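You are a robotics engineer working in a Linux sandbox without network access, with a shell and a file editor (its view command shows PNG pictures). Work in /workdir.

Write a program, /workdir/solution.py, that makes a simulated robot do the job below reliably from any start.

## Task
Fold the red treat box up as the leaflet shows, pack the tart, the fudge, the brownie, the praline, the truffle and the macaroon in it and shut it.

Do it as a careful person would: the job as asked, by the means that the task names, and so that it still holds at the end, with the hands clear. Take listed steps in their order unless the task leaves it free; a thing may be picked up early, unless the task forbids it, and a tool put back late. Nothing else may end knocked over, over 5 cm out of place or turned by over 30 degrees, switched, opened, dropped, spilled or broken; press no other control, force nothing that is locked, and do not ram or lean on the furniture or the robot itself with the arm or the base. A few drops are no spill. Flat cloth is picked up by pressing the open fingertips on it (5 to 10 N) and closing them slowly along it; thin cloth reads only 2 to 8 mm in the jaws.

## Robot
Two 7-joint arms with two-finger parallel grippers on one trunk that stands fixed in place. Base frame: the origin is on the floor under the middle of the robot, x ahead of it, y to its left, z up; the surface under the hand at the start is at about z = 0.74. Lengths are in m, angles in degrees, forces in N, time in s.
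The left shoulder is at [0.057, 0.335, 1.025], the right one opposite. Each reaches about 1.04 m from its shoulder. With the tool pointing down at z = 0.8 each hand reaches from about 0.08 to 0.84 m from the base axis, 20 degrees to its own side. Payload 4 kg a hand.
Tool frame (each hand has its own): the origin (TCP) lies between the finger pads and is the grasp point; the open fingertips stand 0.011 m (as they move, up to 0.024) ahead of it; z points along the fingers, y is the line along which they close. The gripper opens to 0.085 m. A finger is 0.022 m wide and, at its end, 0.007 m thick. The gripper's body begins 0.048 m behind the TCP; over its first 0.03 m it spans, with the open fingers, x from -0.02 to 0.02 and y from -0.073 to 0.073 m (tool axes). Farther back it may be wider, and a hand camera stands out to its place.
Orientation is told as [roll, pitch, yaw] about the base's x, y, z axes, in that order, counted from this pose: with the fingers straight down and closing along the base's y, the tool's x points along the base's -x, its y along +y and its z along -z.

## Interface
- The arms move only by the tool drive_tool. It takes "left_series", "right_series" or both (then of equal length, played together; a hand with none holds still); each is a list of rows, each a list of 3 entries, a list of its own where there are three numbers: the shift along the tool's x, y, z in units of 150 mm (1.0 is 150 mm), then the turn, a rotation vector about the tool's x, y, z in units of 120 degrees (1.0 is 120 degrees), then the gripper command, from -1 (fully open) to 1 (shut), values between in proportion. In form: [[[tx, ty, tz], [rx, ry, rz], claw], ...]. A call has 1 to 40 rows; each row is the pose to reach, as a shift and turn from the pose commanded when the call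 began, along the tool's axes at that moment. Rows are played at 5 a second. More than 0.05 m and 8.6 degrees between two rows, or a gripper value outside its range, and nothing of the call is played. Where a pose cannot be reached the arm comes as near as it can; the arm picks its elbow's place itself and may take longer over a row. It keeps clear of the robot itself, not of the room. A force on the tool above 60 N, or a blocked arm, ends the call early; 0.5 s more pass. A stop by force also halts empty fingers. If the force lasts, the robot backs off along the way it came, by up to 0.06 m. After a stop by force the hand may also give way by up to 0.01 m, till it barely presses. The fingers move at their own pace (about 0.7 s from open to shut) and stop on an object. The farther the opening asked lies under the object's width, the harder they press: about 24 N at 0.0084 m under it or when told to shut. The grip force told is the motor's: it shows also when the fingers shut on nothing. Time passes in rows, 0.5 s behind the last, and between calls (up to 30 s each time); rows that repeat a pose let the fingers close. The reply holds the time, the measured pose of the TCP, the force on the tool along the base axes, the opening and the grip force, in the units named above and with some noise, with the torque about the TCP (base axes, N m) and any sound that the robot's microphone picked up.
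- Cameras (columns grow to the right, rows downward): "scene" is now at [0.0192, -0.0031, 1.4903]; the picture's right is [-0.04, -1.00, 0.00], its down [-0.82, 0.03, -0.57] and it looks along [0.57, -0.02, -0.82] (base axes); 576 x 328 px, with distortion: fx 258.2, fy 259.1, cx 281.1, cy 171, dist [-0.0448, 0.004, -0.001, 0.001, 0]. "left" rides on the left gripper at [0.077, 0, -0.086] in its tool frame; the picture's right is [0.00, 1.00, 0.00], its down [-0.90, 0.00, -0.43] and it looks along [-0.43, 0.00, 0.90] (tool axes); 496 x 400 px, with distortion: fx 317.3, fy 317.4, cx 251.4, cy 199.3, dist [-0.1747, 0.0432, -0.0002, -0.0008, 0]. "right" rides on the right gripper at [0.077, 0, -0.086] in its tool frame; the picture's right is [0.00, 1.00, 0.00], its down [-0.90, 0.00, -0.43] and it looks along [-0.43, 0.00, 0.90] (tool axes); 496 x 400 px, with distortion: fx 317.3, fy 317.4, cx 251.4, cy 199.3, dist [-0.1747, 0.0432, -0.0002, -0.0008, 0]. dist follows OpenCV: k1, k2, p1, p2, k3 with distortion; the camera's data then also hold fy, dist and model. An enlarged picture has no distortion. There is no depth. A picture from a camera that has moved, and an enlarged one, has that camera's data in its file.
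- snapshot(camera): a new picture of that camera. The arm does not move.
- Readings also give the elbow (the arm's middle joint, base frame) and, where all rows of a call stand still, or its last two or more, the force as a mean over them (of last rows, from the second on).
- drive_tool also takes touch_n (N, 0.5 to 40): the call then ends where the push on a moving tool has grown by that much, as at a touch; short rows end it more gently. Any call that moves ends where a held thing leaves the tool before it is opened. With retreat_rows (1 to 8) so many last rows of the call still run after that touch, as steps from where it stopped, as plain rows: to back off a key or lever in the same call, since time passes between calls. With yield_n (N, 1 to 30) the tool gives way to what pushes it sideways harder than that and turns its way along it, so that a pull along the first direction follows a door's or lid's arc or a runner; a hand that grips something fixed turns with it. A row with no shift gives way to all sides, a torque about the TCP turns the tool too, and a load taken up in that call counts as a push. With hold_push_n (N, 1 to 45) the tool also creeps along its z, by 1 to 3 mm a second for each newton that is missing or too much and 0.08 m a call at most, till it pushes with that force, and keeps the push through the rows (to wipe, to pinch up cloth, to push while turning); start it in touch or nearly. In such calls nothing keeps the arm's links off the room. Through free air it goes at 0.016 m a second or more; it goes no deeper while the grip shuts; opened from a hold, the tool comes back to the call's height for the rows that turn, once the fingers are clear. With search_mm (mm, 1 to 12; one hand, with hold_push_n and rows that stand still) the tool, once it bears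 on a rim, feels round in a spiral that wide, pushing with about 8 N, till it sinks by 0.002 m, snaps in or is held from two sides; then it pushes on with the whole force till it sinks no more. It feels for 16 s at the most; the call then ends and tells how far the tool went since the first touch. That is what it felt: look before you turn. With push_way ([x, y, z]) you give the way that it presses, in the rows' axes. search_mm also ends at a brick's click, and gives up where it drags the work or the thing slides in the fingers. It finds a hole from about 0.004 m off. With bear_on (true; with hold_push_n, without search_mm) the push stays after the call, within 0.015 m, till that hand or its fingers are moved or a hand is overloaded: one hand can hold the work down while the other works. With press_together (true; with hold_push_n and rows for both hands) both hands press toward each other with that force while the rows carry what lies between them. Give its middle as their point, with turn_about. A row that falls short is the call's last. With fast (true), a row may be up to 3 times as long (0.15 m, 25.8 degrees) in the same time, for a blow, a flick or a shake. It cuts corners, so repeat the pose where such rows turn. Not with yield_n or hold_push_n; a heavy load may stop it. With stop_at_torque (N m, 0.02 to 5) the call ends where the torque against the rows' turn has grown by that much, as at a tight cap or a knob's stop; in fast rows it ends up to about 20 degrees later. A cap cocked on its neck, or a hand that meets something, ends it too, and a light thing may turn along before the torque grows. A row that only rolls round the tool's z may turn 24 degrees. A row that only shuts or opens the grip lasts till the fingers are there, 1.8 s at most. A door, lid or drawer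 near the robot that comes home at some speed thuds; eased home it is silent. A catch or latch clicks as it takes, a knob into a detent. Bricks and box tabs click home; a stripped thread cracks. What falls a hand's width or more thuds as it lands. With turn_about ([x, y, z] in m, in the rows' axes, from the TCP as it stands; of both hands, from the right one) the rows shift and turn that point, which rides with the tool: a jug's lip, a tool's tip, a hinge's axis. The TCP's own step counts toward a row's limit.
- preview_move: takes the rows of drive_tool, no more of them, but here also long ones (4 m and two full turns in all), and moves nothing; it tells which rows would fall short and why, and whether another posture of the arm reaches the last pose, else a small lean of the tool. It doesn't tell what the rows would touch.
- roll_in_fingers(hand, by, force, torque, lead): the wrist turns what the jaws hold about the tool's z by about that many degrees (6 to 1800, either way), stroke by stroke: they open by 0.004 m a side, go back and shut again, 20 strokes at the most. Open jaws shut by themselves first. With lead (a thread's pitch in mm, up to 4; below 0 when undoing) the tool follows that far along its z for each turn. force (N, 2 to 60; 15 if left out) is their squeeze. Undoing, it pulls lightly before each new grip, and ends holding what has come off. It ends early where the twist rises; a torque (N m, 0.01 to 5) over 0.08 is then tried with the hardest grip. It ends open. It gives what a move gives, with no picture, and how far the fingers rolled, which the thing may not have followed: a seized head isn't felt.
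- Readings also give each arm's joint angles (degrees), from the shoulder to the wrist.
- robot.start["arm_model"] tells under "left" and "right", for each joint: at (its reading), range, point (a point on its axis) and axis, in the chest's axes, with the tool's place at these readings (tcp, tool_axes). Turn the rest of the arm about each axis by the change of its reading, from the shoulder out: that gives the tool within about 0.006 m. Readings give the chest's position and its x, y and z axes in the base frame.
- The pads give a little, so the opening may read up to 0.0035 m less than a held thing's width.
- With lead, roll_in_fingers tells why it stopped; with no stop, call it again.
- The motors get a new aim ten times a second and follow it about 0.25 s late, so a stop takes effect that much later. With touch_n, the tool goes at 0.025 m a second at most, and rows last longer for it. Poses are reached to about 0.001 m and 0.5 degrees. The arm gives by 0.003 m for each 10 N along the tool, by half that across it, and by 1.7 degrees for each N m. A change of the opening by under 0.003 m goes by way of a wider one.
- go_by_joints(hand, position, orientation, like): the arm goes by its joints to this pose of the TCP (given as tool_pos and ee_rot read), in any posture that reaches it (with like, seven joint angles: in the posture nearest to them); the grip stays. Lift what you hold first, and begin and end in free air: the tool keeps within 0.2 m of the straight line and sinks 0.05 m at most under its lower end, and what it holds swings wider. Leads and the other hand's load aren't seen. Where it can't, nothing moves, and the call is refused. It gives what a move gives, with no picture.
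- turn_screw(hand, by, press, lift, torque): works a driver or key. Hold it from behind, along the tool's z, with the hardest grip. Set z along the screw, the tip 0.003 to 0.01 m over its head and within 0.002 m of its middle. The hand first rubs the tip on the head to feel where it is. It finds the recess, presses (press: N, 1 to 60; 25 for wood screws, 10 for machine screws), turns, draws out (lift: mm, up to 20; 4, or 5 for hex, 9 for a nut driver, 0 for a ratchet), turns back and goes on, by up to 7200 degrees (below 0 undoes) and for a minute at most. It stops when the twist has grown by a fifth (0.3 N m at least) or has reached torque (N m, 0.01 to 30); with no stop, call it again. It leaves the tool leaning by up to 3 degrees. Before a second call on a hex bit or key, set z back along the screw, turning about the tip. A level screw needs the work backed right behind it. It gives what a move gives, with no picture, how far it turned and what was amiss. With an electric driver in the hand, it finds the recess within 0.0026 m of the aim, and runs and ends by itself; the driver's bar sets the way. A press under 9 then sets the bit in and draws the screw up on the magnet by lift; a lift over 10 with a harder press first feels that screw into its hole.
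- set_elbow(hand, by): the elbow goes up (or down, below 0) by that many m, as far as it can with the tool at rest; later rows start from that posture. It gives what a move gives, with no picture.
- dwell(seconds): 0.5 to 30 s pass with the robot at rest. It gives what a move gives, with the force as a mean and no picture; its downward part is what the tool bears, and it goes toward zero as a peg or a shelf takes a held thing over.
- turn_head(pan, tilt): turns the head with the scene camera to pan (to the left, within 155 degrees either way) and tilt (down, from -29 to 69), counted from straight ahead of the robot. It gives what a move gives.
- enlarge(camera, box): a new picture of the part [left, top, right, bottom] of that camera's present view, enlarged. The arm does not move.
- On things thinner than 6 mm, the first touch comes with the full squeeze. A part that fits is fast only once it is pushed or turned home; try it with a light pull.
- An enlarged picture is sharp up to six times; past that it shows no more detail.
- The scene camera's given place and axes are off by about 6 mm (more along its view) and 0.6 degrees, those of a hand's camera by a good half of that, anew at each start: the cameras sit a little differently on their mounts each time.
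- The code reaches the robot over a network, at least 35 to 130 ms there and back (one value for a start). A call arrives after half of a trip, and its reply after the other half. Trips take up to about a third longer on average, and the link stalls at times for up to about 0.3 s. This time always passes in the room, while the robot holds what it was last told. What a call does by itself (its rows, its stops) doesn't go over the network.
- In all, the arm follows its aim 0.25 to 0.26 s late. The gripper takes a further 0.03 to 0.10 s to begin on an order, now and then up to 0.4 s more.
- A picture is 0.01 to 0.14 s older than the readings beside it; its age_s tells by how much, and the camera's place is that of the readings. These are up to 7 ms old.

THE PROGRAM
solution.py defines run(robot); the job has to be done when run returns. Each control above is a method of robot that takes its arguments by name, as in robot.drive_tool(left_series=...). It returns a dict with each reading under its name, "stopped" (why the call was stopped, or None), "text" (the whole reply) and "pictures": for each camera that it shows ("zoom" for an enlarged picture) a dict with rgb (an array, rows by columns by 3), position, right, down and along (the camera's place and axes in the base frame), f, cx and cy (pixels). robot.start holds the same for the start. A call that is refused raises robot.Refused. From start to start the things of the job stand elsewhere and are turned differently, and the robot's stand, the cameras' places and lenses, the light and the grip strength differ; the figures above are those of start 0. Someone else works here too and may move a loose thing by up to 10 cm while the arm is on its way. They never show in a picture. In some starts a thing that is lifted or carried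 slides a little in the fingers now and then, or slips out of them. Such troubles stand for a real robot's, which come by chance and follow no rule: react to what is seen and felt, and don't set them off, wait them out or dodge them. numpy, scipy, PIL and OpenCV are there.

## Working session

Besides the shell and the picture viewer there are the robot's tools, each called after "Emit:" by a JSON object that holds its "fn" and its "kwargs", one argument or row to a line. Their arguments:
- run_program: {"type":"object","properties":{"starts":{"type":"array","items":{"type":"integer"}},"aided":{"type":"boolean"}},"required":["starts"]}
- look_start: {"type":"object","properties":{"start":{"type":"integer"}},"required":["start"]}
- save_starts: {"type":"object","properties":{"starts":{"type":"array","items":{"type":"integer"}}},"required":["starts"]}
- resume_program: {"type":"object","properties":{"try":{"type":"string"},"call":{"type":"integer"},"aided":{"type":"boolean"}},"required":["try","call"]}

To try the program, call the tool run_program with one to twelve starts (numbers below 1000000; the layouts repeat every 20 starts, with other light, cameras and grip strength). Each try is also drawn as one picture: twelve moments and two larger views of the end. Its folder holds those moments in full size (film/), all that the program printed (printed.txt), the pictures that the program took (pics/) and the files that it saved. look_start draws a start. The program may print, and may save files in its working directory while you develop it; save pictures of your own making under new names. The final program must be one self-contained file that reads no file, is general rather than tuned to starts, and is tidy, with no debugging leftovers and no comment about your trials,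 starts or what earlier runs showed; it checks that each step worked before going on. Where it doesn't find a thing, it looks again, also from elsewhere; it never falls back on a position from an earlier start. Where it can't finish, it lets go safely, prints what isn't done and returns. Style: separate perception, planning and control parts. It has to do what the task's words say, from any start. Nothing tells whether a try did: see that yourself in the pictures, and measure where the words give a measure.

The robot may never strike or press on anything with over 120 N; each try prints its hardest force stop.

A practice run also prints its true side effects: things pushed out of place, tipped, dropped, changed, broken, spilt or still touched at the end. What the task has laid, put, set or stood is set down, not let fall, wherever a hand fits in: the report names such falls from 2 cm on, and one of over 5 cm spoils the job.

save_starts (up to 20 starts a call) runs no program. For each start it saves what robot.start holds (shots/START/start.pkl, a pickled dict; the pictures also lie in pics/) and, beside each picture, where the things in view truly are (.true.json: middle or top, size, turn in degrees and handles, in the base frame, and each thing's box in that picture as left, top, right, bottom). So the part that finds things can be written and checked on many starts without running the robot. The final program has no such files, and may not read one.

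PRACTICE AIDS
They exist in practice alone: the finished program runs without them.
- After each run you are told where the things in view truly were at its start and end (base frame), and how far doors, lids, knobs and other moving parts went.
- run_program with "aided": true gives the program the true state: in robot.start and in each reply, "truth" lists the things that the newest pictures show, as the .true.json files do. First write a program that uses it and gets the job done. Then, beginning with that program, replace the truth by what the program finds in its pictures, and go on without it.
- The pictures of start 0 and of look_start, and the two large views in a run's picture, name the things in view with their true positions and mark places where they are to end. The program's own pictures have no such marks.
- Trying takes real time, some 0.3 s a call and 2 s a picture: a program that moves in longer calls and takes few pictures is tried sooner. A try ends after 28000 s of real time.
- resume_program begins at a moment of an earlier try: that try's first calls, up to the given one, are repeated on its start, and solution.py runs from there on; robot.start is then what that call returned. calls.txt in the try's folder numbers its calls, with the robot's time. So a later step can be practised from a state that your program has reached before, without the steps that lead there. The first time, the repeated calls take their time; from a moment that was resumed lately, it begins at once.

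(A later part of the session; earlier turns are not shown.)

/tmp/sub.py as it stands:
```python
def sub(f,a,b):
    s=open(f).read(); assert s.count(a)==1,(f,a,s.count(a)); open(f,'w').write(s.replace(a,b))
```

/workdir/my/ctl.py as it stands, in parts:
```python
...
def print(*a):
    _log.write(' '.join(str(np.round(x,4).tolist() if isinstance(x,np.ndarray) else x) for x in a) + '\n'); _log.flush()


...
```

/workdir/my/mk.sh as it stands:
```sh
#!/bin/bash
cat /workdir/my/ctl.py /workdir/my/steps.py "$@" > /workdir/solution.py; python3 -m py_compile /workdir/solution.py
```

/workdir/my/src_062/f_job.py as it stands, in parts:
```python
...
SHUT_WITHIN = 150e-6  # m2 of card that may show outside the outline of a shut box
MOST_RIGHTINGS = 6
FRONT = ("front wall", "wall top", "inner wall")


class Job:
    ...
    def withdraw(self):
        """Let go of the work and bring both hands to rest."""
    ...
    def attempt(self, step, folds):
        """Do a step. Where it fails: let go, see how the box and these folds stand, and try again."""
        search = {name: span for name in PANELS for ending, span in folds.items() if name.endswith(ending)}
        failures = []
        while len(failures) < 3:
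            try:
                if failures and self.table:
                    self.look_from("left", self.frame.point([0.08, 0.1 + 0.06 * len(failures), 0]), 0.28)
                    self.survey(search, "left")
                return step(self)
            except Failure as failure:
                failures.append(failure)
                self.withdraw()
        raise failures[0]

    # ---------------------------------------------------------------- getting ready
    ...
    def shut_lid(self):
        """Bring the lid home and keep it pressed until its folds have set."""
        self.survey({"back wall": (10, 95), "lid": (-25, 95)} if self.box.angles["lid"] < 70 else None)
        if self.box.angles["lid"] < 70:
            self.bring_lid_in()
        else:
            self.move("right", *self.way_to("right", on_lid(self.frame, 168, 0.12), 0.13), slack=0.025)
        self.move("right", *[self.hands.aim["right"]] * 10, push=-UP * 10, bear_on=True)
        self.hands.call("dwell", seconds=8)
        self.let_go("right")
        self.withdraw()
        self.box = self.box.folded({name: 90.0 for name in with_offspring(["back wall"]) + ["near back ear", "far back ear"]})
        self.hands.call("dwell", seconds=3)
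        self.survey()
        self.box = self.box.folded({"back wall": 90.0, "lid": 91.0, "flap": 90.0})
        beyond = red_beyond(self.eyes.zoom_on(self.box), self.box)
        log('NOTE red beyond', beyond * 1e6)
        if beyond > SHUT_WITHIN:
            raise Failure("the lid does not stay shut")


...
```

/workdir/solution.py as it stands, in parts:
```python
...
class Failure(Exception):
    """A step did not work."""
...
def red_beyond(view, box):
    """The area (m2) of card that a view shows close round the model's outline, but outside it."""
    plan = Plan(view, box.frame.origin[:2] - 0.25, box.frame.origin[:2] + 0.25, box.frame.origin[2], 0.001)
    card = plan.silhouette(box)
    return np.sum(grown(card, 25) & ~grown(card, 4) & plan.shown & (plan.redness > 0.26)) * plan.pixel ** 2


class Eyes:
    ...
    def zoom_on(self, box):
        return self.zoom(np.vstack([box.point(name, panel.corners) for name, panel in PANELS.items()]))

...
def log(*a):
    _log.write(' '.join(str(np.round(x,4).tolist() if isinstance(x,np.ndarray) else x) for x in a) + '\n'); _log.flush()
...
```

```bash
cd /workdir; cat src/c_perception.py
```

```text
# ======================================================================================
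# Perception
# ======================================================================================

CAMERA_SPREAD = {"scene": (0.007, 0.7), "left": (0.004, 0.4), "right": (0.004, 0.4)}  # m, degrees
PROBE = 1.6  # pixels to either side of an edge at which its two colours are read
SURE = 0.6  # share of the expected edges that a picture has to show
WORST_MISFIT = 3.4


def sample(image, pixels, outside=0.0):
    flat = np.asarray(pixels, np.float32).reshape(-1, pixels.shape[-2], 2)
    values = cv2.remap(image, flat[..., 0], flat[..., 1], cv2.INTER_LINEAR, borderValue=outside)
    return values.reshape(pixels.shape[:-1] + image.shape[2:])


class View:
    """A picture, its camera, and the balls that stand for the arms in it."""

    def __init__(self, camera, picture, arms, error):
        self.camera, self.picture, self.arms = camera, picture, arms
        self.rgb = cv2.GaussianBlur(picture["rgb"].astype(np.float32), (0, 0), 0.6)
        red, green = self.rgb[..., 0], self.rgb[..., 1]
        self.redness, self.red_light = (red - green) / (red + green + 12), red - 1.1 * green
        self.size = vec(*self.rgb.shape[1::-1])
        self.focal = vec(picture["f"], picture.get("fy", picture["f"]))
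        self.centre = vec(picture["cx"], picture["cy"])
        self.distortion = np.asarray(picture.get("dist", np.zeros(5)), float)
        self.mount(error)

    def mount(self, error):
        """Correct the camera's told place by a shift and a turn in its own axes."""
        told = np.array([self.picture[key] for key in ("right", "down", "along")]).T
        self.eye = np.array(self.picture["position"]) + told @ error[:3]
        self.axes = told @ cv2.Rodrigues(np.radians(error[3:]))[0]

    def project(self, points):
        local = (points - self.eye) @ self.axes
        plane = np.clip(local[..., :2] / np.maximum(local[..., 2:], 1e-3), -1.5, 1.5)
        (k1, k2, p1, p2, k3), x, y = self.distortion, plane[..., 0], plane[..., 1]
        r2 = x * x + y * y
        skew = np.stack([2 * p1 * x * y + p2 * (r2 + 2 * x * x), p1 * (r2 + 2 * y * y) + 2 * p2 * x * y], axis=-1)
        return (plane * (1 + r2 * (k1 + r2 * (k2 + r2 * k3)))[..., None] + skew) * self.focal + self.centre

    def shows(self, points, margin=4):
        """Which points lie in the picture and are not hidden by an arm."""
        pixels = self.project(points)
        shown = np.all((pixels > margin) & (pixels < self.size - 1 - margin), axis=-1)
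        rays = points - self.eye
        depth = np.linalg.norm(rays, axis=-1)
        for *middle, radius in self.arms:
            to_ball = np.array(middle) - self.eye
            if norm(to_ball) > radius * 1.1:
                along = rays @ to_ball / depth
                shown &= (to_ball @ to_ball - along ** 2 > radius ** 2) | (along < 0) | (along > depth + radius)
        return shown


class Edges:
    """The points on the rims of some panels at which a view should show red beside another colour."""

    def __init__(self, view, box, names):
        self.view = view
        owner = np.concatenate([[name] * len(PANELS[name].rim) for name in names])
        flat = np.vstack([PANELS[name].rim for name in names])
        points = np.vstack([box.point(name, PANELS[name].rim) for name in names])
        ways = np.vstack([PANELS[name].rim_way @ box.places[name][0].T for name in names])
        rays = points - view.eye
        across = np.cross(rays, ways)
        slant = np.linalg.norm(across, axis=1) / np.linalg.norm(rays, axis=1)
        across *= (PROBE / view.focal[0] / np.maximum(slant, 1e-6))[:, None]
        (met_a, red_a), (met_b, red_b) = (box.cast(view.eye, rays + side * across) for side in (-0.05, 0.05))
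        across *= np.where(red_a, 1, -1)[:, None]
        keep = (red_a != red_b) & ((met_a == owner) | (met_b == owner)) & (slant > 0.3) & view.shows(points)
        keep[keep] = box.cast(view.eye, (rays - 2.2 * across)[keep])[1] & ~box.cast(view.eye, (rays + 1.3 * across)[keep])[1]
        self.owner, self.flat, self.pixels = owner[keep], flat[keep], view.project(points[keep])
        run = view.project(points[keep] + ways[keep] * 0.001) - self.pixels
        normal = run[:, ::-1] * vec(1, -1) / np.linalg.norm(run, axis=1)[:, None]
        outward = view.project(points[keep] + across[keep]) - self.pixels
        self.normal = normal * np.sign(np.sum(normal * outward, axis=1))[:, None]
        self.pixel_size = np.linalg.norm(rays[keep], axis=1) / view.focal[0]

    def __len__(self):
        return len(self.pixels)

    def _profile(self, image, offsets):
        return sample(image, self.pixels[:, None] + self.normal[:, None] * offsets[:, None])

    def _contrast(self, offsets):
        inside, outside = (self._profile(self.view.redness, offsets + side) for side in (-PROBE, PROBE))
        return np.clip((inside - 0.22) / 0.1, 0, 1) * np.clip((inside - outside - 0.04) / 0.14, 0, 1)

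    def agreement(self, play=0.0):
        """For each point, from 0 to 1, how well the picture shows such an edge there, or at least within play (pixels)."""
        if not len(self):
            return np.zeros(0)
        contrast = self._contrast(vec(0, -play, play))
        return np.maximum(contrast[:, 0], 0.7 * contrast.max(axis=1))

    def find(self, reach):
        """Keep the points that have an edge within reach (m), and note how far off it lies."""
        if not len(self):
            return self
        span = np.maximum(reach / self.pixel_size, 2.0)
        offsets = np.arange(-np.ceil(span.max()) - 1, np.ceil(span.max()) + 1.1, 0.5)
        drop = self._profile(self.view.red_light, offsets - 0.75) - self._profile(self.view.red_light, offsets + 0.75)
        before, here, after = drop[:, :-2], drop[:, 1:-1], drop[:, 2:]
        offsets = offsets[1:-1]
        peak = (here >= before) & (here > after) & (here > 6) & (self._contrast(offsets) > 0.5)
        places = offsets + 0.25 * (after - before) / np.maximum(2 * here - before - after, 1e-6)
        places = np.where(peak & (np.abs(offsets) <= span[:, None]), places, np.inf)
        nearest = places[np.arange(len(self)), np.abs(places).argmin(axis=1)]
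        keep = np.isfinite(nearest)
        self.pixels = self.pixels[keep] + self.normal[keep] * nearest[keep, None]
        self.owner, self.flat, self.normal = self.owner[keep], self.flat[keep], self.normal[keep]
        self.pixel_size = self.pixel_size[keep]
        self.groups = {name: self.owner == name for name in np.unique(self.owner)}
        return self

    def misses(self, box):
        """How many pixels each found edge lies off the model."""
        points = np.zeros((len(self), 3))
        for name, chosen in self.groups.items():
            points[chosen] = box.point(name, self.flat[chosen])
        return np.sum((self.pixels - self.view.project(points)) * self.normal, axis=1)


def fit_box(views, box, names, folds=(), errors=None, reaches=(0.008, 0.004, 0.002)):
    """Move the model until the rims of the named panels lie on the edges in the pictures.

    The given folds may turn. With errors (by camera) the cameras' mounts are corrected in it as well.
    """
    cameras = sorted({view.camera for view in views}) if errors is not None else []
    start, values = box, np.zeros(3 + len(folds) + 6 * len(cameras))
    spread = np.concatenate([[0.01, 0.01, 4.0], [4.0] * len(folds)] + [np.repeat(CAMERA_SPREAD[c], 3) for c in cameras])

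    def model(v):
        v = v * spread
        for camera, error in zip(cameras, v[3 + len(folds):].reshape(-1, 6)):
            errors[camera] = error
        for view in views if cameras else []:
            view.mount(errors[view.camera])
        frame = Frame(start.frame.origin + vec(v[0], v[1], 0), start.frame.yaw + v[2])
        return Box(frame, {**start.angles, **{name: start.angles[name] + d for name, d in zip(folds, v[3:])}})

    def residuals(v):
        trial = model(v)
        misses = np.concatenate([edges.misses(trial) for edges in found]) / softness
        return np.append(np.sign(misses) * np.sqrt(np.log1p(misses ** 2)) * softness * 0.6, v)

    for reach in reaches:
        box, softness = model(values), reach / 0.002
        found = [edges for edges in (Edges(view, box, names).find(reach) for view in views) if len(edges)]
        if found:
            values = least_squares(residuals, values, method="lm", diff_step=None, max_nfev=12 * len(values)).x
    return model(values)


def agreement(views, box, names, play=0.0):
    return np.concatenate([Edges(view, box, names).agreement(play) for view in views])


def search_fold(views, box, family, low, high):
    """The box with the first of these panels at the angle for which the pictures best show their rims."""
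    step = min(1.5, np.degrees(0.0025 / PANELS[family[0]].length))
    trials = [box.folded({family[0]: angle}) for angle in np.arange(low, high + 0.1, step)]
    return max(trials, key=lambda trial: np.sum(agreement(views, trial, family, play=2.5) - 0.35))


class Plan:
    """A view redrawn as seen from straight above, true for what lies at one height."""

    def __init__(self, view, low, high, height, pixel):
        self.low, self.pixel, self.height = vec(*low), pixel, height
        x, y = np.meshgrid(*(np.arange(a, b, pixel) for a, b in zip(low, high)), indexing="ij")
        self.points = points = np.stack([x, y, np.full_like(x, height)], axis=-1)
        pixels = view.project(points)
        self.rgb, self.redness = sample(view.rgb, pixels), sample(view.redness, pixels)
        self.shown = view.shows(points, margin=1)
        self.eye = view.eye

    def cells(self, points):
        """Columns and rows of points given in the base frame."""
        return ((np.asarray(points)[..., :2] - self.low) / self.pixel)[..., ::-1]

    def place(self, cell):
        return np.append(self.low + np.asarray(cell)[::-1] * self.pixel, self.height)

    def at_height(self, points, height):
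        """Where the lines of sight through these points pass a height."""
        rays = points - self.eye
        return self.eye + rays * ((height - self.eye[2]) / np.minimum(rays[..., 2:], -0.02))

    def covered(self, *solids):
        """What convex solids, each told by its corners, cover."""
        mask = np.zeros(self.shown.shape, np.uint8)
        for corners in solids:
            cells = np.round(self.cells(self.at_height(corners, self.height)) * 16).astype(np.int32)
            cv2.fillConvexPoly(mask, cv2.convexHull(cells), 1, shift=4)
        return mask

    def silhouette(self, box):
        return self.covered(*(box.point(name, panel.corners) for name, panel in PANELS.items()))


def grown(mask, cells):
    return cv2.dilate(mask.astype(np.uint8), cv2.getStructuringElement(cv2.MORPH_ELLIPSE, (2 * cells + 1,) * 2)) > 0


def find_box(view, box, reach, swing):
    """Look for the box's red shape within reach (m) and swing (degrees) of where it was."""
    origin, size = box.frame.origin, 0.45
    plan = Plan(view, origin[:2] - reach - size, origin[:2] + reach + size, origin[2], 0.005)
    picture = (np.clip((plan.redness - 0.26) / 0.08, -1, 1) * plan.shown).astype(np.float32)
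    rim, best = int(reach / plan.pixel), (-np.inf, box)
    for yaw in wrap(box.frame.yaw + np.arange(-swing, swing, 3.0)):
        shape = plan.silhouette(Box(Frame(origin, yaw), box.angles))[rim:-rim, rim:-rim]
        template = (2.0 * shape - grown(shape, 5)).astype(np.float32)
        _, score, _, cell = cv2.minMaxLoc(cv2.matchTemplate(picture, template, cv2.TM_CCORR))
        if score > best[0]:
            shift = (vec(*cell[::-1]) - rim) * plan.pixel
            best = (score, Box(Frame(origin + vec(*shift, 0), yaw), box.angles))
    return best[1]


class Table:
    """The table top as the scene camera shows it: where it ends, and what stands on it."""

    def __init__(self, view, box):
        self.plan = plan = Plan(view, (0.1, -0.95), (1.05, 0.65), box.frame.origin[2], 0.005)
        card = plan.silhouette(box)
        beside = -plan.redness[grown(card, 8) & ~grown(card, 2) & plan.shown]
        green = plan.shown & (-plan.redness > np.percentile(beside, 60) - 0.05)
        broad = cv2.morphologyEx((green | grown(card, 2)).astype(np.uint8), cv2.MORPH_OPEN, np.ones((9, 9)))
        labels = cv2.connectedComponents(broad)[1]
        whole = green & (labels == np.bincount(labels[card > 0]).argmax())
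        self.top = cv2.fillConvexPoly(np.zeros_like(card), cv2.convexHull(cv2.findNonZero(whole.astype(np.uint8))), 1) > 0
        self.free = self.top & (green | grown(card, 2))
        self.leaflet = grown(~grown(~(self.top & plan.shown & ~self.free), 7), 7)

    def _depth(self, mask, points):
        inside, outside = (cv2.distanceTransform(m.astype(np.uint8), cv2.DIST_L2, 5) for m in (mask, ~mask))
        depth = (inside - outside - np.where(mask, 0.5, -0.5)).astype(np.float32) * self.plan.pixel
        return sample(depth, self.plan.cells(points), outside=-0.2)

    def room(self, points):
        """How far points are from anything but the box, or from the table's edge; below 0 where they are not clear."""
        return self._depth(self.free, points)

    def support(self, points):
        """How far points lie inside the table's edge."""
        return self._depth(self.top, points)

    def off_leaflet(self, points):
        """How far points are in front of the leaflet, which leans back."""
        return np.minimum(self._depth(~self.leaflet, points), 0.2) + 0.45 * (points[..., 2] - self.plan.height)


def tint(rgb):
    """Lightness, red over green and green over blue, all as logarithms."""
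    red, green, blue = np.moveaxis(np.log(rgb + 6.0), -1, 0)
    return np.stack([(red + green + blue) / 3, red - green, green - blue], axis=-1)


def hull(points):
    """The outline round points of a plan in mm, its area and its middle."""
    outline = cv2.convexHull((points[:, :2] * 1000).astype(np.float32))
    moments = cv2.moments(outline)
    return outline, moments["m00"], vec(moments["m10"], moments["m01"], 0) / moments["m00"] / 1000


class Blob:
    """A patch in a plan that is neither table nor card, or one end of such a patch."""

    def __init__(self, plan, mask, colour, is_whole):
        self.plan, self.tint, self.is_whole = plan, colour, is_whole
        self.outline, self.area, middle = hull(plan.points[mask])
        self.middle = middle + UP * plan.height
        self.fullness = min(1.0, mask.sum() * (plan.pixel * 1000) ** 2 / self.area / 1.03)

    def as_treat(self, treat, box):
        """How badly the patch fits a treat, and the piece that it would be."""
        def seen_at(place):
            return hull(self.plan.at_height(place.point(treat.shape), self.plan.height))

        def overlap(place):
            outline, area, _ = seen_at(place)
            common = cv2.intersectConvexConvex(outline, self.outline)[0]
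            return common / (area + self.area - common)

        foot = vec(*self.middle[:2], box.frame.origin[2] + CARD * box.encloses(self.middle))
        foot += (self.middle - seen_at(Frame(foot, 0))[2]) * (1, 1, 0)
        place = max((Frame(foot, yaw) for yaw in ([0] if treat.is_round else range(0, 180, 3))), key=overlap)
        colour = norm((self.tint - treat.tint) / (0.3, 0.1, 0.15)) if treat.is_upright else 1.6 + max(0.15 - self.tint[1], 0) / 0.04
        return colour + 7 * (1 - overlap(place) * self.fullness) + 0.4 * (not self.is_whole), Piece(treat, place.origin, place.yaw)


def strangeness(plan, card, bare):
    """How far each cell's colour is from the table's and the card's, 1 being clearly apart; and the table's tint."""
    tints = tint(plan.rgb)
    ground = np.median(tints[bare], axis=0)
    around = cv2.medianBlur((np.where(bare, tints[..., 0], ground[0]) * 40).astype(np.uint8), 61) / 40
    from_table = np.maximum.reduce([(tints[..., 0] - np.maximum(around, ground[0])) / 0.26,
                                    (tints[..., 1] - ground[1]) / 0.13, (tints[..., 2] - ground[2]) / 0.26])
    reds = tints[plan.shown & card & (plan.redness > 0.3)]
    red = np.median(reds, axis=0) if len(reds) > 200 else ground + (0, 1.1, 0)
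    from_card = np.maximum((red[1] - tints[..., 1]) / 0.33, (tints[..., 2] - red[2]) / 0.55)
    return np.minimum(np.where(grown(~card, 4), from_table, 9), np.where(grown(card, 4), from_card, 9)), ground


def ends_of(plan, patch):
    """The two ends of a patch that is long enough for two treats, cut off at several lengths."""
    spots = plan.points[..., :2]
    along = spots @ np.linalg.eigh(np.cov(spots[patch].T))[1][:, 1]
    low, high = along[patch].min(), along[patch].max()
    return [patch & (depth < length) for depth in (along - low, high - along) for length in (0.034, 0.042, 0.049)
            if high - low > max(0.064, length + 0.018)]


def find_blobs(view, box, table, middle, reach, known):
    """Patches of a treat's size on the table or in the box, within reach (m) of a point, apart from known pieces."""
    plan = Plan(view, middle[:2] - reach, middle[:2] + reach, box.frame.origin[2] + 0.011, 0.0015)
    card, support = plan.silhouette(box) > 0, table.support(plan.points)
    seen = plan.shown & (support > 0)
    bare = seen & ~grown(card, 6) & (plan.redness < 0.06)
    if bare.sum() < 200:
        return []
    strange, ground = strangeness(plan, card, bare)
    seen &= plan.covered(*(piece.corners for piece in known)) == 0
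    blobs = []
    for level in (0.75, 1.0, 1.5):
        mask = (seen & (strange > level)).astype(np.uint8)
        for hole in cv2.findContours(mask, cv2.RETR_LIST, cv2.CHAIN_APPROX_SIMPLE)[0]:
            if cv2.contourArea(hole) * plan.pixel ** 2 < 0.002:
                cv2.drawContours(mask, [hole], 0, 1, cv2.FILLED)
        count, labels = cv2.connectedComponents(grown(~grown(mask == 0, 4), 4).astype(np.uint8))
        for patch in (labels == label for label in range(1, count)):
            whole = plan.shown[grown(patch, 2)].all() and patch[1:-1, 1:-1].sum() == patch.sum()
            alone = support[patch].mean() > 0.015 and np.median(strange[grown(patch, 6) & ~grown(patch, 2)]) < 0.7
            if whole and alone and patch.sum() * plan.pixel ** 2 < 0.008:
                parts = [patch] + ([] if card[grown(patch, 4)].any() else ends_of(plan, patch))
                blobs += [Blob(plan, grown(part, 1) & (mask > 0), tint(plan.rgb[~grown(~part, 2)].mean(axis=0)) - ground, part is patch)
                          for part in parts if 0.0003 < part.sum() * plan.pixel ** 2 < 0.004]
    return blobs


def surprise(last, piece):
    """What it adds to a piece's misfit that the treat was last seen elsewhere, or takes off that it was seen there."""
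    return 0.0 if last is None else (-1.5, 0.5, np.inf)[np.searchsorted([0.025, 0.13], norm(last.origin - piece.origin))]


def name_blobs(blobs, expected, fallen, box):
    """The treats that these patches can be; expected gives each as it was last seen, or None. Fallen ones may lie any way up."""
    fits, found = [], {}
    for name, last in expected.items():
        for treat in [TREATS[name]] + (TREATS[name].tumbled() if name in fallen else []):
            for misfit, piece in (blob.as_treat(treat, box) for blob in blobs):
                fits.append((misfit + surprise(last, piece), name, piece))
    for misfit, name, piece in sorted(fits, key=lambda fit: fit[0]):
        if misfit < WORST_MISFIT and name not in found and all(norm(piece.origin - taken.origin) > 0.025 for taken in found.values()):
            found[name] = piece
    return found


def find_top(view, piece):
    """The way in which the top of the rolling treat points, from where its red case shows."""
    radius, height, slope, red, around = np.array([(*ring, a) for ring in ROLLER_RINGS for a in range(0, 360, 20)]).T
    skin = np.stack([radius * cosd(around), radius * sind(around), height])
    normals = np.stack([sind(slope) * cosd(around), sind(slope) * sind(around), cosd(slope)])
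    evenly = np.stack([np.arccos(np.linspace(1, -1, 500)), np.radians(137.5) * np.arange(500)], axis=1)
    poses = Rotation.from_euler("yz", evenly).as_matrix()
    middle = piece.origin + UP * 0.014
    shown = radius * np.maximum(unit(view.eye - middle) @ poses @ normals - 0.15, 0)
    pixels = view.project(middle + (poses @ skin).transpose(0, 2, 1))
    play = vec(-1, 0, 1) * 0.0025 * view.focal[0] / norm(view.eye - middle)
    fits = [np.average((sample(view.redness, pixels + (x, y)) > 0.26) == red, axis=1, weights=shown) for x in play for y in play]
    return poses[np.max(fits, axis=0).argmax(), :, 2]


def red_beyond(view, box):
    """The area (m2) of card that a view shows close round the model's outline, but outside it."""
    plan = Plan(view, box.frame.origin[:2] - 0.25, box.frame.origin[:2] + 0.25, box.frame.origin[2], 0.001)
    card = plan.silhouette(box)
    return np.sum(grown(card, 25) & ~grown(card, 4) & plan.shown & (plan.redness > 0.26)) * plan.pixel ** 2


class Eyes:
    """Takes pictures and keeps track of the box in them."""

    def __init__(self, robot, hands):
        self.robot, self.hands = robot, hands
        self.errors = {camera: np.zeros(6) for camera in CAMERA_SPREAD}
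        self.wide = None

    def snap(self, camera):
        picture = self.robot.snapshot(camera=camera)["pictures"][camera]
        view = View(camera, picture, self.hands.balls(), self.errors[camera])
        self.wide = view if camera == "scene" else self.wide
        return view

    def zoom(self, points, margin=9):
        pixels = self.wide.project(points)
        low = np.clip(pixels.min(axis=0) - margin, 0, self.wide.size - 40)
        high = np.clip(pixels.max(axis=0) + margin, low + 40, self.wide.size)
        picture = self.robot.enlarge(camera="scene", box=[int(v) for v in (*low, *high)])["pictures"]["zoom"]
        return View("scene", picture, self.hands.balls(), self.errors["scene"])

    def zoom_on(self, box):
        return self.zoom(np.vstack([box.point(name, panel.corners) for name, panel in PANELS.items()]))

    @staticmethod
    def _steady(views, box, names, reaches):
        """The box fitted by the named panels, and the share of their rims that the pictures bear out."""
        box = fit_box(views, box, names, [name for name in names if box.angles[name]], reaches=reaches)
        marks = agreement(views, box, names)
        return box, marks.mean() if marks.sum() > 25 else 0.0

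    def locate(self, box, names, reach):
        """Search the table for the box. Panels other than the named ones may have moved, and then mislead along its length."""
        rough = find_box(self.snap("scene"), box, reach, 60)
        view, best, most = self.zoom_on(rough), None, SURE
        for frame in (Frame(near.point([0, y, 0]), near.yaw) for y in (0, -0.02, 0.02, -0.04, 0.04) for near in (rough.frame, box.frame)):
            fitted, share = self._steady([view], Box(frame, box.angles), names, (0.016, 0.008, 0.004, 0.002))
            if share > most:
                best, most = fitted, share
            if most > 0.85:
                break
        if best is None:
            raise Failure("the box is not to be seen")
        return best

    def calibrate(self, views, box):
        """Find the cameras' true mounts from several views of the flat blank."""
        errors = dict(self.errors)
        box = fit_box(views, box, list(PANELS), errors=errors, reaches=(0.02, 0.012, 0.008, 0.004, 0.002, 0.002))
        for view in views:
            edges = Edges(view, box, list(PANELS))
            expected = len(edges)
            if len(edges.find(0.002)) <= SURE * expected:
                raise Failure("the cameras do not agree on where the blank is")
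        self.errors = errors
        self.wide.mount(errors["scene"])
        return box

    def survey(self, box, search, hands=()):
        """The box as it is now; search gives the range of angles of each panel that may have moved."""
        steady = [name for name in PANELS if name not in with_offspring(search)]
        views = [self.zoom_on(box)] + [self.snap(hand) for hand in hands]
        fitted, share = self._steady(views, box, steady, (0.008, 0.004, 0.002))
        if share <= SURE:
            fitted = self.locate(box, steady, 0.2)
            views[0] = self.zoom_on(fitted)
        for name, (low, high) in search.items():
            fitted = search_fold(views, fitted, with_offspring([name], search), low, high)
        folds = [name for name in PANELS if fitted.angles[name] or name in search]
        return fit_box(views, fitted, list(PANELS), folds, reaches=(0.003, 0.003, 0.002))
```

```bash
cd /workdir; cat /tmp/sub.py; python3 - <<'E'
import sys; sys.path.insert(0,'/tmp')
from sub import sub
sub('src/f_job.py', """        beyond = red_beyond(self.eyes.zoom_on(self.box), self.box)
        log('NOTE red beyond', beyond * 1e6)
        if beyond > SHUT_WITHIN:
""", """        if red_beyond(self.eyes.zoom_on(self.box), self.box) > SHUT_WITHIN:
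""")
sub('src/f_job.py', """            except Failure as failure:
                failures.append(failure)
                self.withdraw()
        raise failures[0]
""", """            except (Failure, *UNREADABLE) as failure:
                failures.append(failure)
                self.withdraw()
        raise Failure(failures[0])
""")
sub('src/f_job.py', """FRONT = ("front wall", "wall top", "inner wall")
""", """FRONT = ("front wall", "wall top", "inner wall")
UNREADABLE = (ArithmeticError, LookupError, ValueError, cv2.error)  # what a picture may cause that shows nothing of use
""")
E
cat > my/final.py <<'E'
import re, glob
parts = [open(f).read().strip('\n') for f in sorted(glob.glob('/workdir/src/[a-f]_*.py'))]
text = '\n\n\n'.join(parts) + '\n'
assert not re.search(r'\blog\(', text.replace('np.log(', '')), 'log left'
assert 'truth' not in text and 'open(' not in text
open('/workdir/solution.py', 'w').write(text)
print(len(text.splitlines()), 'lines; longest', max(map(len, text.splitlines())))
E
python3 my/final.py; python3 -m py_compile solution.py; python3 my/chk.py /workdir/solution.py | grep -v "no attr \(Piece\|Righting\)"; python3 -m pyflakes solution.py 2>&1 | head
```

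```text
def sub(f,a,b):
    s=open(f).read(); assert s.count(a)==1,(f,a,s.count(a)); open(f,'w').write(s.replace(a,b))
1938 lines; longest 140
python3.13: No module named pyflakes
```

Emit:
{"fn": "run_program", "kwargs": {
  "starts": [106,107,108,109,110,111,112,113,114,116,117,118]
}}

```text
start 106: the program ran to its end; ended at 567 s after 344 calls; force stops 0; side effects: none; picture: runs/063_start106/film.png
truly, at the start (base frame, m): red treat box middle [0.477, -0.211, 0.741], turned -169.0 degrees; tart middle [0.417, 0.244, 0.749], turned 156.0 degrees; red treat box inside top [0.478, -0.213, 0.743], turned -169.0 degrees; fudge middle [0.506, 0.313, 0.749], turned -129.0 degrees; brownie middle [0.352, 0.078, 0.749], turned 163.0 degrees; praline middle [0.417, 0.157, 0.748], turned -168.0 degrees; truffle middle [0.613, 0.078, 0.753], turned -160.0 degrees; macaroon middle [0.522, 0.115, 0.752], turned 99.0 degrees; red treat box left side middle [0.594, -0.189, 0.741], turned to 0.0 degrees (shut 90.0, open 0.0); red treat box front wall middle [0.454, -0.089, 0.741], turned to -0.0 degrees (shut 90.0, open 0.0); red treat box left front ear middle [0.571, -0.069, 0.741], turned to -0.0 degrees (shut 90.0, open 0.0); red treat box back wall middle [0.501, -0.333, 0.741], turned to -0.0 degrees (shut 90.0, open 0.0); red treat box wall top middle [0.448, -0.059, 0.741], turned to -0.0 degrees (shut 90.0, open 0.0); red treat box right side middle [0.36, -0.233, 0.741], turned to 0.0 degrees (shut 90.0, open 0.0); red treat box left back ear middle [0.617, -0.309, 0.741], turned to 0.0 degrees (shut 90.0, open 0.0); red treat box inner wall middle [0.443, -0.029, 0.741], turned to -0.0 degrees (shut 90.0, open 0.0)
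truly, at the end (base frame, m): red treat box middle [0.455, -0.114, 0.741], turned 180.0 degrees; tart middle [0.405, -0.091, 0.752], turned 154.0 degrees; red treat box inside top [0.455, -0.116, 0.743], turned 180.0 degrees; fudge middle [0.404, -0.149, 0.752], turned 180.0 degrees; brownie middle [0.458, -0.088, 0.752], turned 179.0 degrees; praline middle [0.511, -0.091, 0.751], turned -169.0 degrees; truffle middle [0.51, -0.151, 0.756], turned -159.0 degrees; macaroon middle [0.455, -0.149, 0.755], turned 99.0 degrees; red treat box wall top middle [0.456, -0.021, 0.797], turned to 83.0 degrees (shut 90.0, open 0.0); red treat box right front ear middle [0.393, -0.021, 0.769], turned to 89.6 degrees (shut 90.0, open 0.0); red treat box front wall middle [0.456, -0.018, 0.769], turned to 89.5 degrees (shut 90.0, open 0.0); red treat box lid flap middle [0.456, -0.029, 0.777], turned to 88.3 degrees (shut 90.0, open 0.0); red treat box inner wall middle [0.456, -0.025, 0.77], turned to 96.2 degrees (shut 90.0, open 0.0); red treat box left front ear middle [0.518, -0.021, 0.769], turned to 89.6 degrees (shut 90.0, open 0.0); red treat box right back ear middle [0.392, -0.208, 0.769], turned to 89.5 degrees (shut 90.0, open 0.0); red treat box back wall middle [0.455, -0.212, 0.769], turned to 87.6 degrees (shut 90.0, open 0.0)
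truly, parts that move: red treat box left side turns from 90 (shut) to 0 (open) degrees: 0 at the start, 0 to 158.6 on the way, 89.5 at the end; red treat box front wall turns from 90 (shut) to 0 (open) degrees: -0 at the start, -0 to 90.5 on the way, 89.5 at the end; red treat box left front ear turns from 90 (shut) to 0 (open) degrees: -0 at the start, -69.5 to 160.2 on the way, 89.6 at the end; red treat box back wall turns from 90 (shut) to 0 (open) degrees: -0 at the start, -0.1 to 90.5 on the way, 87.6 at the end; red treat box wall top turns from 90 (shut) to 0 (open) degrees: -0 at the start, -0.2 to 92.1 on the way, 83 at the end; red treat box right side turns from 90 (shut) to 0 (open) degrees: 0 at the start, 0 to 158.6 on the way, 89.5 at the end; red treat box left back ear turns from 90 (shut) to 0 (open) degrees: 0 at the start, -69.5 to 163.4 on the way, 89.5 at the end; red treat box inner wall turns from 90 (shut) to 0 (open) degrees: -0 at the start, -0 to 108.8 on the way, 96.2 at the end
The box is folded, packed and shut.

start 107: the program ran to its end; ended at 572 s after 343 calls; force stops 0; side effects: none; picture: runs/063_start107/film.png
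truly, at the start (base frame, m): red treat box middle [0.392, -0.073, 0.741], turned 172.0 degrees; tart middle [0.493, 0.206, 0.749], turned 84.0 degrees; red treat box inside top [0.392, -0.075, 0.743], turned 172.0 degrees; fudge middle [0.359, 0.362, 0.749], turned -80.0 degrees; brownie middle [0.243, 0.082, 0.749], turned 68.0 degrees; praline middle [0.385, 0.229, 0.748], turned 122.0 degrees; truffle middle [0.584, 0.225, 0.753], turned 52.0 degrees; macaroon middle [0.283, 0.174, 0.752], turned -164.0 degrees; red treat box left side middle [0.51, -0.089, 0.741], turned to 0.0 degrees (shut 90.0, open 0.0); red treat box left front ear middle [0.526, 0.033, 0.741], turned to -0.0 degrees (shut 90.0, open 0.0); red treat box front wall middle [0.409, 0.05, 0.741], turned to -0.0 degrees (shut 90.0, open 0.0); box leaflet middle [0.711, -0.097, 0.873], turned -86.0 degrees; red treat box left back ear middle [0.494, -0.21, 0.741], turned to 0.0 degrees (shut 90.0, open 0.0); red treat box back wall middle [0.376, -0.196, 0.741], turned to -0.0 degrees (shut 90.0, open 0.0); red treat box wall top middle [0.413, 0.081, 0.741], turned to -0.0 degrees (shut 90.0, open 0.0); red treat box right side middle [0.274, -0.057, 0.741], turned to 0.0 degrees (shut 90.0, open 0.0)
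truly, at the end (base frame, m): red treat box middle [0.399, -0.156, 0.741], turned -179.0 degrees; tart middle [0.347, -0.136, 0.752], turned 84.0 degrees; red treat box inside top [0.399, -0.158, 0.743], turned -179.0 degrees; fudge middle [0.346, -0.197, 0.752], turned 2.0 degrees; brownie middle [0.401, -0.13, 0.752], turned 91.0 degrees; praline middle [0.454, -0.131, 0.751], turned 124.0 degrees; truffle middle [0.452, -0.192, 0.756], turned 54.0 degrees; macaroon middle [0.398, -0.191, 0.755], turned -163.0 degrees; red treat box back wall middle [0.401, -0.254, 0.769], turned to 87.6 degrees (shut 90.0, open 0.0); red treat box right back ear middle [0.338, -0.251, 0.769], turned to 89.5 degrees (shut 90.0, open 0.0); red treat box left back ear middle [0.463, -0.248, 0.769], turned to 89.5 degrees (shut 90.0, open 0.0); red treat box wall top middle [0.397, -0.063, 0.797], turned to 82.0 degrees (shut 90.0, open 0.0); red treat box front wall middle [0.397, -0.059, 0.769], turned to 89.5 degrees (shut 90.0, open 0.0); red treat box lid flap middle [0.397, -0.071, 0.778], turned to 88.5 degrees (shut 90.0, open 0.0); red treat box inner wall middle [0.397, -0.067, 0.77], turned to 97.2 degrees (shut 90.0, open 0.0); red treat box left front ear middle [0.459, -0.062, 0.769], turned to 89.6 degrees (shut 90.0, open 0.0)
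truly, parts that move: red treat box left side turns from 90 (shut) to 0 (open) degrees: 0 at the start, 0 to 159.9 on the way, 89.5 at the end; red treat box left front ear turns from 90 (shut) to 0 (open) degrees: -0 at the start, -74.6 to 160.3 on the way, 89.6 at the end; red treat box front wall turns from 90 (shut) to 0 (open) degrees: -0 at the start, -0 to 90.5 on the way, 89.5 at the end; red treat box left back ear turns from 90 (shut) to 0 (open) degrees: 0 at the start, -74.5 to 160.3 on the way, 89.5 at the end; red treat box back wall turns from 90 (shut) to 0 (open) degrees: -0 at the start, -0.1 to 90.5 on the way, 87.6 at the end; red treat box wall top turns from 90 (shut) to 0 (open) degrees: -0 at the start, -0.3 to 97.1 on the way, 82 at the end; red treat box right side turns from 90 (shut) to 0 (open) degrees: 0 at the start, 0 to 157.7 on the way, 89.5 at the end; red treat box lid flap turns from 90 (shut) to 0 (open) degrees: 0 at the start, 0 to 140.1 on the way, 88.5 at the end
The box is folded, packed and shut.

start 108: the program ran to its end; ended at 595 s after 356 calls; force stops 0; side effects: none; picture: runs/063_start108/film.png
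truly, at the start (base frame, m): red treat box middle [0.524, -0.184, 0.741], turned -174.0 degrees; tart middle [0.533, 0.26, 0.749], turned -105.0 degrees; red treat box inside top [0.525, -0.186, 0.743], turned -174.0 degrees; fudge middle [0.635, 0.168, 0.749], turned -112.0 degrees; brownie middle [0.495, 0.184, 0.749], turned -86.0 degrees; praline middle [0.745, 0.172, 0.748], turned -171.0 degrees; truffle middle [0.654, 0.067, 0.753], turned -13.0 degrees; macaroon middle [0.711, 0.276, 0.752], turned 21.0 degrees; red treat box right side middle [0.406, -0.197, 0.741], turned to 0.0 degrees (shut 90.0, open 0.0); red treat box back wall middle [0.538, -0.308, 0.741], turned to -0.0 degrees (shut 90.0, open 0.0); red treat box right back ear middle [0.42, -0.319, 0.741], turned to 0.0 degrees (shut 90.0, open 0.0); red treat box left side middle [0.643, -0.171, 0.741], turned to 0.0 degrees (shut 90.0, open 0.0); red treat box front wall middle [0.511, -0.06, 0.741], turned to -0.0 degrees (shut 90.0, open 0.0); red treat box right front ear middle [0.393, -0.075, 0.741], turned to -0.0 degrees (shut 90.0, open 0.0); red treat box left back ear middle [0.656, -0.293, 0.741], turned to 0.0 degrees (shut 90.0, open 0.0); red treat box wall top middle [0.508, -0.03, 0.741], turned to -0.0 degrees (shut 90.0, open 0.0)
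truly, at the end (base frame, m): red treat box middle [0.517, -0.076, 0.741], turned -179.0 degrees; tart middle [0.465, -0.055, 0.752], turned -114.0 degrees; red treat box inside top [0.517, -0.078, 0.743], turned -179.0 degrees; fudge middle [0.468, -0.118, 0.752], turned -178.0 degrees; brownie middle [0.517, -0.05, 0.752], turned -89.0 degrees; praline middle [0.571, -0.052, 0.751], turned -171.0 degrees; truffle middle [0.571, -0.112, 0.756], turned -15.0 degrees; macaroon middle [0.517, -0.111, 0.755], turned 35.0 degrees; red treat box wall top middle [0.515, 0.017, 0.797], turned to 78.7 degrees (shut 90.0, open 0.0); red treat box front wall middle [0.515, 0.02, 0.769], turned to 89.6 degrees (shut 90.0, open 0.0); red treat box lid flap middle [0.515, 0.009, 0.777], turned to 88.3 degrees (shut 90.0, open 0.0); red treat box inner wall middle [0.515, 0.013, 0.771], turned to 100.4 degrees (shut 90.0, open 0.0); red treat box left front ear middle [0.577, 0.018, 0.769], turned to 89.6 degrees (shut 90.0, open 0.0)
truly, parts that move: red treat box right side turns from 90 (shut) to 0 (open) degrees: 0 at the start, 0 to 159 on the way, 89.5 at the end; red treat box back wall turns from 90 (shut) to 0 (open) degrees: -0 at the start, -0.1 to 90.5 on the way, 87.6 at the end; red treat box right back ear turns from 90 (shut) to 0 (open) degrees: 0 at the start, -70.7 to 162 on the way, 89.5 at the end; red treat box left side turns from 90 (shut) to 0 (open) degrees: 0 at the start, 0 to 159.4 on the way, 89.5 at the end; red treat box front wall turns from 90 (shut) to 0 (open) degrees: -0 at the start, -0 to 90.5 on the way, 89.6 at the end; red treat box right front ear turns from 90 (shut) to 0 (open) degrees: -0 at the start, -70.7 to 158.7 on the way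, 89.6 at the end; red treat box left back ear turns from 90 (shut) to 0 (open) degrees: 0 at the start, -71.7 to 163.4 on the way, 89.5 at the end; red treat box wall top turns from 90 (shut) to 0 (open) degrees: -0 at the start, -0.2 to 80.9 on the way, 78.7 at the end
The box is folded, packed and shut.

start 109: the program ran to its end; ended at 566 s after 347 calls; force stops 0; side effects: none; picture: runs/063_start109/film.png
truly, at the start (base frame, m): red treat box middle [0.506, -0.067, 0.741], turned 175.0 degrees; tart middle [0.437, 0.217, 0.749], turned 148.0 degrees; red treat box inside top [0.506, -0.069, 0.743], turned 175.0 degrees; fudge middle [0.276, 0.125, 0.749], turned 27.0 degrees; brownie middle [0.524, 0.392, 0.749], turned -73.0 degrees; praline middle [0.553, 0.217, 0.748], turned 117.0 degrees; truffle middle [0.462, 0.323, 0.753], turned 58.0 degrees; macaroon middle [0.309, 0.271, 0.752], turned -110.0 degrees; red treat box left side middle [0.625, -0.078, 0.741], turned to 0.0 degrees (shut 90.0, open 0.0); red treat box back wall middle [0.494, -0.191, 0.741], turned to -0.0 degrees (shut 90.0, open 0.0); red treat box left back ear middle [0.613, -0.2, 0.741], turned to 0.0 degrees (shut 90.0, open 0.0); box leaflet middle [0.777, -0.082, 0.873], turned -93.0 degrees; red treat box front wall middle [0.517, 0.057, 0.741], turned to -0.0 degrees (shut 90.0, open 0.0); red treat box right side middle [0.387, -0.056, 0.741], turned to 0.0 degrees (shut 90.0, open 0.0); red treat box left front ear middle [0.636, 0.044, 0.741], turned to -0.0 degrees (shut 90.0, open 0.0); red treat box wall top middle [0.52, 0.087, 0.741], turned to -0.0 degrees (shut 90.0, open 0.0)
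truly, at the end (base frame, m): red treat box middle [0.451, -0.118, 0.741], turned 180.0 degrees; tart middle [0.399, -0.095, 0.752], turned 148.0 degrees; red treat box inside top [0.451, -0.12, 0.743], turned 180.0 degrees; fudge middle [0.399, -0.153, 0.752], turned 0.0 degrees; brownie middle [0.451, -0.095, 0.752], turned -91.0 degrees; praline middle [0.504, -0.096, 0.751], turned 116.0 degrees; truffle middle [0.505, -0.156, 0.756], turned 57.0 degrees; macaroon middle [0.448, -0.155, 0.755], turned -111.0 degrees; red treat box wall top middle [0.451, -0.025, 0.797], turned to 80.2 degrees (shut 90.0, open 0.0); red treat box right front ear middle [0.389, -0.025, 0.769], turned to 89.6 degrees (shut 90.0, open 0.0); red treat box front wall middle [0.451, -0.022, 0.769], turned to 89.6 degrees (shut 90.0, open 0.0); red treat box lid flap middle [0.451, -0.033, 0.777], turned to 88.3 degrees (shut 90.0, open 0.0); red treat box inner wall middle [0.451, -0.029, 0.771], turned to 98.9 degrees (shut 90.0, open 0.0); red treat box left front ear middle [0.513, -0.025, 0.769], turned to 89.6 degrees (shut 90.0, open 0.0); red treat box right back ear middle [0.388, -0.212, 0.769], turned to 89.5 degrees (shut 90.0, open 0.0); red treat box back wall middle [0.45, -0.216, 0.769], turned to 87.6 degrees (shut 90.0, open 0.0)
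truly, parts that move: red treat box left side turns from 90 (shut) to 0 (open) degrees: 0 at the start, 0 to 158.7 on the way, 89.5 at the end; red treat box back wall turns from 90 (shut) to 0 (open) degrees: -0 at the start, -0.5 to 90.5 on the way, 87.6 at the end; red treat box left back ear turns from 90 (shut) to 0 (open) degrees: 0 at the start, -69.7 to 160.9 on the way, 89.5 at the end; red treat box front wall turns from 90 (shut) to 0 (open) degrees: -0 at the start, -0 to 90.5 on the way, 89.6 at the end; red treat box right side turns from 90 (shut) to 0 (open) degrees: 0 at the start, 0 to 158.4 on the way, 89.5 at the end; red treat box left front ear turns from 90 (shut) to 0 (open) degrees: -0 at the start, -69.7 to 161.9 on the way, 89.6 at the end; red treat box wall top turns from 90 (shut) to 0 (open) degrees: -0 at the start, -0.2 to 97.1 on the way, 80.2 at the end; red treat box lid flap turns from 90 (shut) to 0 (open) degrees: 0 at the start, 0 to 142.2 on the way, 88.3 at the end
The box is folded, packed and shut.

start 110: the program ran to its end; ended at 560 s after 347 calls; force stops 0; side effects: none; picture: runs/063_start110/film.png
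truly, at the start (base frame, m): red treat box middle [0.45, -0.132, 0.741], turned 171.0 degrees; tart middle [0.591, 0.328, 0.749], turned -175.0 degrees; red treat box inside top [0.449, -0.134, 0.743], turned 171.0 degrees; fudge middle [0.522, 0.253, 0.749], turned 47.0 degrees; brownie middle [0.602, 0.048, 0.749], turned 14.0 degrees; praline middle [0.507, 0.136, 0.748], turned -26.0 degrees; truffle middle [0.709, 0.222, 0.753], turned -99.0 degrees; macaroon middle [0.631, 0.144, 0.752], turned -4.0 degrees; red treat box right side middle [0.332, -0.114, 0.741], turned to -0.0 degrees (shut 90.0, open 0.0); red treat box back wall middle [0.431, -0.255, 0.741], turned to -0.0 degrees (shut 90.0, open 0.0); red treat box left side middle [0.568, -0.151, 0.741], turned to -0.0 degrees (shut 90.0, open 0.0); red treat box front wall middle [0.469, -0.01, 0.741], turned to -0.0 degrees (shut 90.0, open 0.0); red treat box right back ear middle [0.313, -0.235, 0.741], turned to 0.0 degrees (shut 90.0, open 0.0); red treat box left back ear middle [0.549, -0.272, 0.741], turned to 0.0 degrees (shut 90.0, open 0.0); red treat box wall top middle [0.473, 0.021, 0.741], turned to -0.0 degrees (shut 90.0, open 0.0); red treat box right front ear middle [0.351, 0.007, 0.741], turned to -0.0 degrees (shut 90.0, open 0.0)
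truly, at the end (base frame, m): red treat box middle [0.471, -0.106, 0.741], turned 180.0 degrees; tart middle [0.418, -0.082, 0.752], turned -176.0 degrees; red treat box inside top [0.471, -0.107, 0.743], turned 180.0 degrees; fudge middle [0.422, -0.142, 0.752], turned 0.0 degrees; brownie middle [0.473, -0.08, 0.752], turned -1.0 degrees; praline middle [0.526, -0.083, 0.751], turned -26.0 degrees; truffle middle [0.52, -0.144, 0.756], turned -101.0 degrees; macaroon middle [0.468, -0.139, 0.755], turned -4.0 degrees; red treat box wall top middle [0.471, -0.012, 0.797], turned to 78.8 degrees (shut 90.0, open 0.0); red treat box right front ear middle [0.408, -0.012, 0.769], turned to 89.6 degrees (shut 90.0, open 0.0); red treat box front wall middle [0.471, -0.009, 0.769], turned to 89.6 degrees (shut 90.0, open 0.0); red treat box lid flap middle [0.471, -0.02, 0.778], turned to 88.6 degrees (shut 90.0, open 0.0); red treat box inner wall middle [0.471, -0.016, 0.771], turned to 100.3 degrees (shut 90.0, open 0.0); red treat box left front ear middle [0.533, -0.012, 0.769], turned to 89.6 degrees (shut 90.0, open 0.0); red treat box right back ear middle [0.408, -0.199, 0.769], turned to 89.5 degrees (shut 90.0, open 0.0); red treat box back wall middle [0.47, -0.203, 0.769], turned to 87.6 degrees (shut 90.0, open 0.0)
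truly, parts that move: red treat box right side turns from 90 (shut) to 0 (open) degrees: -0 at the start, -0 to 158.2 on the way, 89.5 at the end; red treat box back wall turns from 90 (shut) to 0 (open) degrees: -0 at the start, -0.4 to 90.5 on the way, 87.6 at the end; red treat box left side turns from 90 (shut) to 0 (open) degrees: -0 at the start, -0 to 158.7 on the way, 89.5 at the end; red treat box front wall turns from 90 (shut) to 0 (open) degrees: -0 at the start, -0 to 90.6 on the way, 89.6 at the end; red treat box right back ear turns from 90 (shut) to 0 (open) degrees: 0 at the start, -68.4 to 162 on the way, 89.5 at the end; red treat box left back ear turns from 90 (shut) to 0 (open) degrees: 0 at the start, -70.9 to 160.8 on the way, 89.5 at the end; red treat box wall top turns from 90 (shut) to 0 (open) degrees: -0 at the start, -0.3 to 80.5 on the way, 78.8 at the end; red treat box right front ear turns from 90 (shut) to 0 (open) degrees: -0 at the start, -68.5 to 153.8 on the way, 89.6 at the end
The box is folded, packed and shut.

start 111: the program ran to its end; ended at 557 s after 325 calls; force stops 0; side effects: none; picture: runs/063_start111/film.png
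truly, at the start (base frame, m): red treat box middle [0.469, -0.21, 0.741], turned -179.0 degrees; tart middle [0.474, 0.209, 0.749], turned 84.0 degrees; red treat box inside top [0.469, -0.212, 0.743], turned -179.0 degrees; fudge middle [0.548, 0.266, 0.749], turned -138.0 degrees; brownie middle [0.519, 0.113, 0.749], turned 0.0 degrees; praline middle [0.344, 0.115, 0.748], turned 152.0 degrees; truffle middle [0.393, 0.221, 0.753], turned 4.0 degrees; macaroon middle [0.6, 0.045, 0.752], turned -170.0 degrees; red treat box front wall middle [0.466, -0.086, 0.741], turned to -0.0 degrees (shut 90.0, open 0.0); red treat box wall top middle [0.465, -0.055, 0.741], turned to -0.0 degrees (shut 90.0, open 0.0); red treat box inner wall middle [0.464, -0.025, 0.741], turned to -0.0 degrees (shut 90.0, open 0.0); red treat box right front ear middle [0.347, -0.091, 0.741], turned to -0.0 degrees (shut 90.0, open 0.0); red treat box right side middle [0.349, -0.213, 0.741], turned to 0.0 degrees (shut 90.0, open 0.0); red treat box left front ear middle [0.585, -0.085, 0.741], turned to -0.0 degrees (shut 90.0, open 0.0); red treat box left side middle [0.588, -0.208, 0.741], turned to 0.0 degrees (shut 90.0, open 0.0); red treat box back wall middle [0.471, -0.335, 0.741], turned to -0.0 degrees (shut 90.0, open 0.0)
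truly, at the end (base frame, m): red treat box middle [0.461, -0.111, 0.741], turned -179.0 degrees; tart middle [0.412, -0.091, 0.752], turned 84.0 degrees; red treat box inside top [0.461, -0.113, 0.743], turned -179.0 degrees; fudge middle [0.41, -0.153, 0.752], turned -179.0 degrees; brownie middle [0.461, -0.085, 0.752], turned 1.0 degrees; praline middle [0.518, -0.088, 0.751], turned 153.0 degrees; truffle middle [0.516, -0.151, 0.756], turned 4.0 degrees; macaroon middle [0.462, -0.148, 0.755], turned -169.0 degrees; red treat box wall top middle [0.459, -0.017, 0.797], turned to 77.5 degrees (shut 90.0, open 0.0); red treat box right front ear middle [0.397, -0.019, 0.769], turned to 89.6 degrees (shut 90.0, open 0.0); red treat box front wall middle [0.459, -0.014, 0.769], turned to 89.6 degrees (shut 90.0, open 0.0); red treat box inner wall middle [0.46, -0.021, 0.771], turned to 101.5 degrees (shut 90.0, open 0.0); red treat box lid flap middle [0.46, -0.026, 0.776], turned to 88.2 degrees (shut 90.0, open 0.0); red treat box left front ear middle [0.522, -0.016, 0.769], turned to 89.6 degrees (shut 90.0, open 0.0); red treat box right back ear middle [0.401, -0.206, 0.769], turned to 89.5 degrees (shut 90.0, open 0.0); red treat box back wall middle [0.463, -0.209, 0.769], turned to 87.6 degrees (shut 90.0, open 0.0)
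truly, parts that move: red treat box front wall turns from 90 (shut) to 0 (open) degrees: -0 at the start, -0 to 90.5 on the way, 89.6 at the end; red treat box wall top turns from 90 (shut) to 0 (open) degrees: -0 at the start, -0 to 80.3 on the way, 77.5 at the end; red treat box inner wall turns from 90 (shut) to 0 (open) degrees: -0 at the start, -0 to 126.6 on the way, 101.5 at the end; red treat box right front ear turns from 90 (shut) to 0 (open) degrees: -0 at the start, -69 to 160.8 on the way, 89.6 at the end; red treat box right side turns from 90 (shut) to 0 (open) degrees: 0 at the start, 0 to 158.4 on the way, 89.5 at the end; red treat box left front ear turns from 90 (shut) to 0 (open) degrees: -0 at the start, -72.3 to 162.7 on the way, 89.6 at the end; red treat box left side turns from 90 (shut) to 0 (open) degrees: 0 at the start, 0 to 159.1 on the way, 89.5 at the end; red treat box back wall turns from 90 (shut) to 0 (open) degrees: -0 at the start, -0.1 to 90.4 on the way, 87.6 at the end
The box is folded, packed and shut.

start 112: the program ran to its end; ended at 569 s after 355 calls; force stops 0; side effects: none; picture: runs/063_start112/film.png
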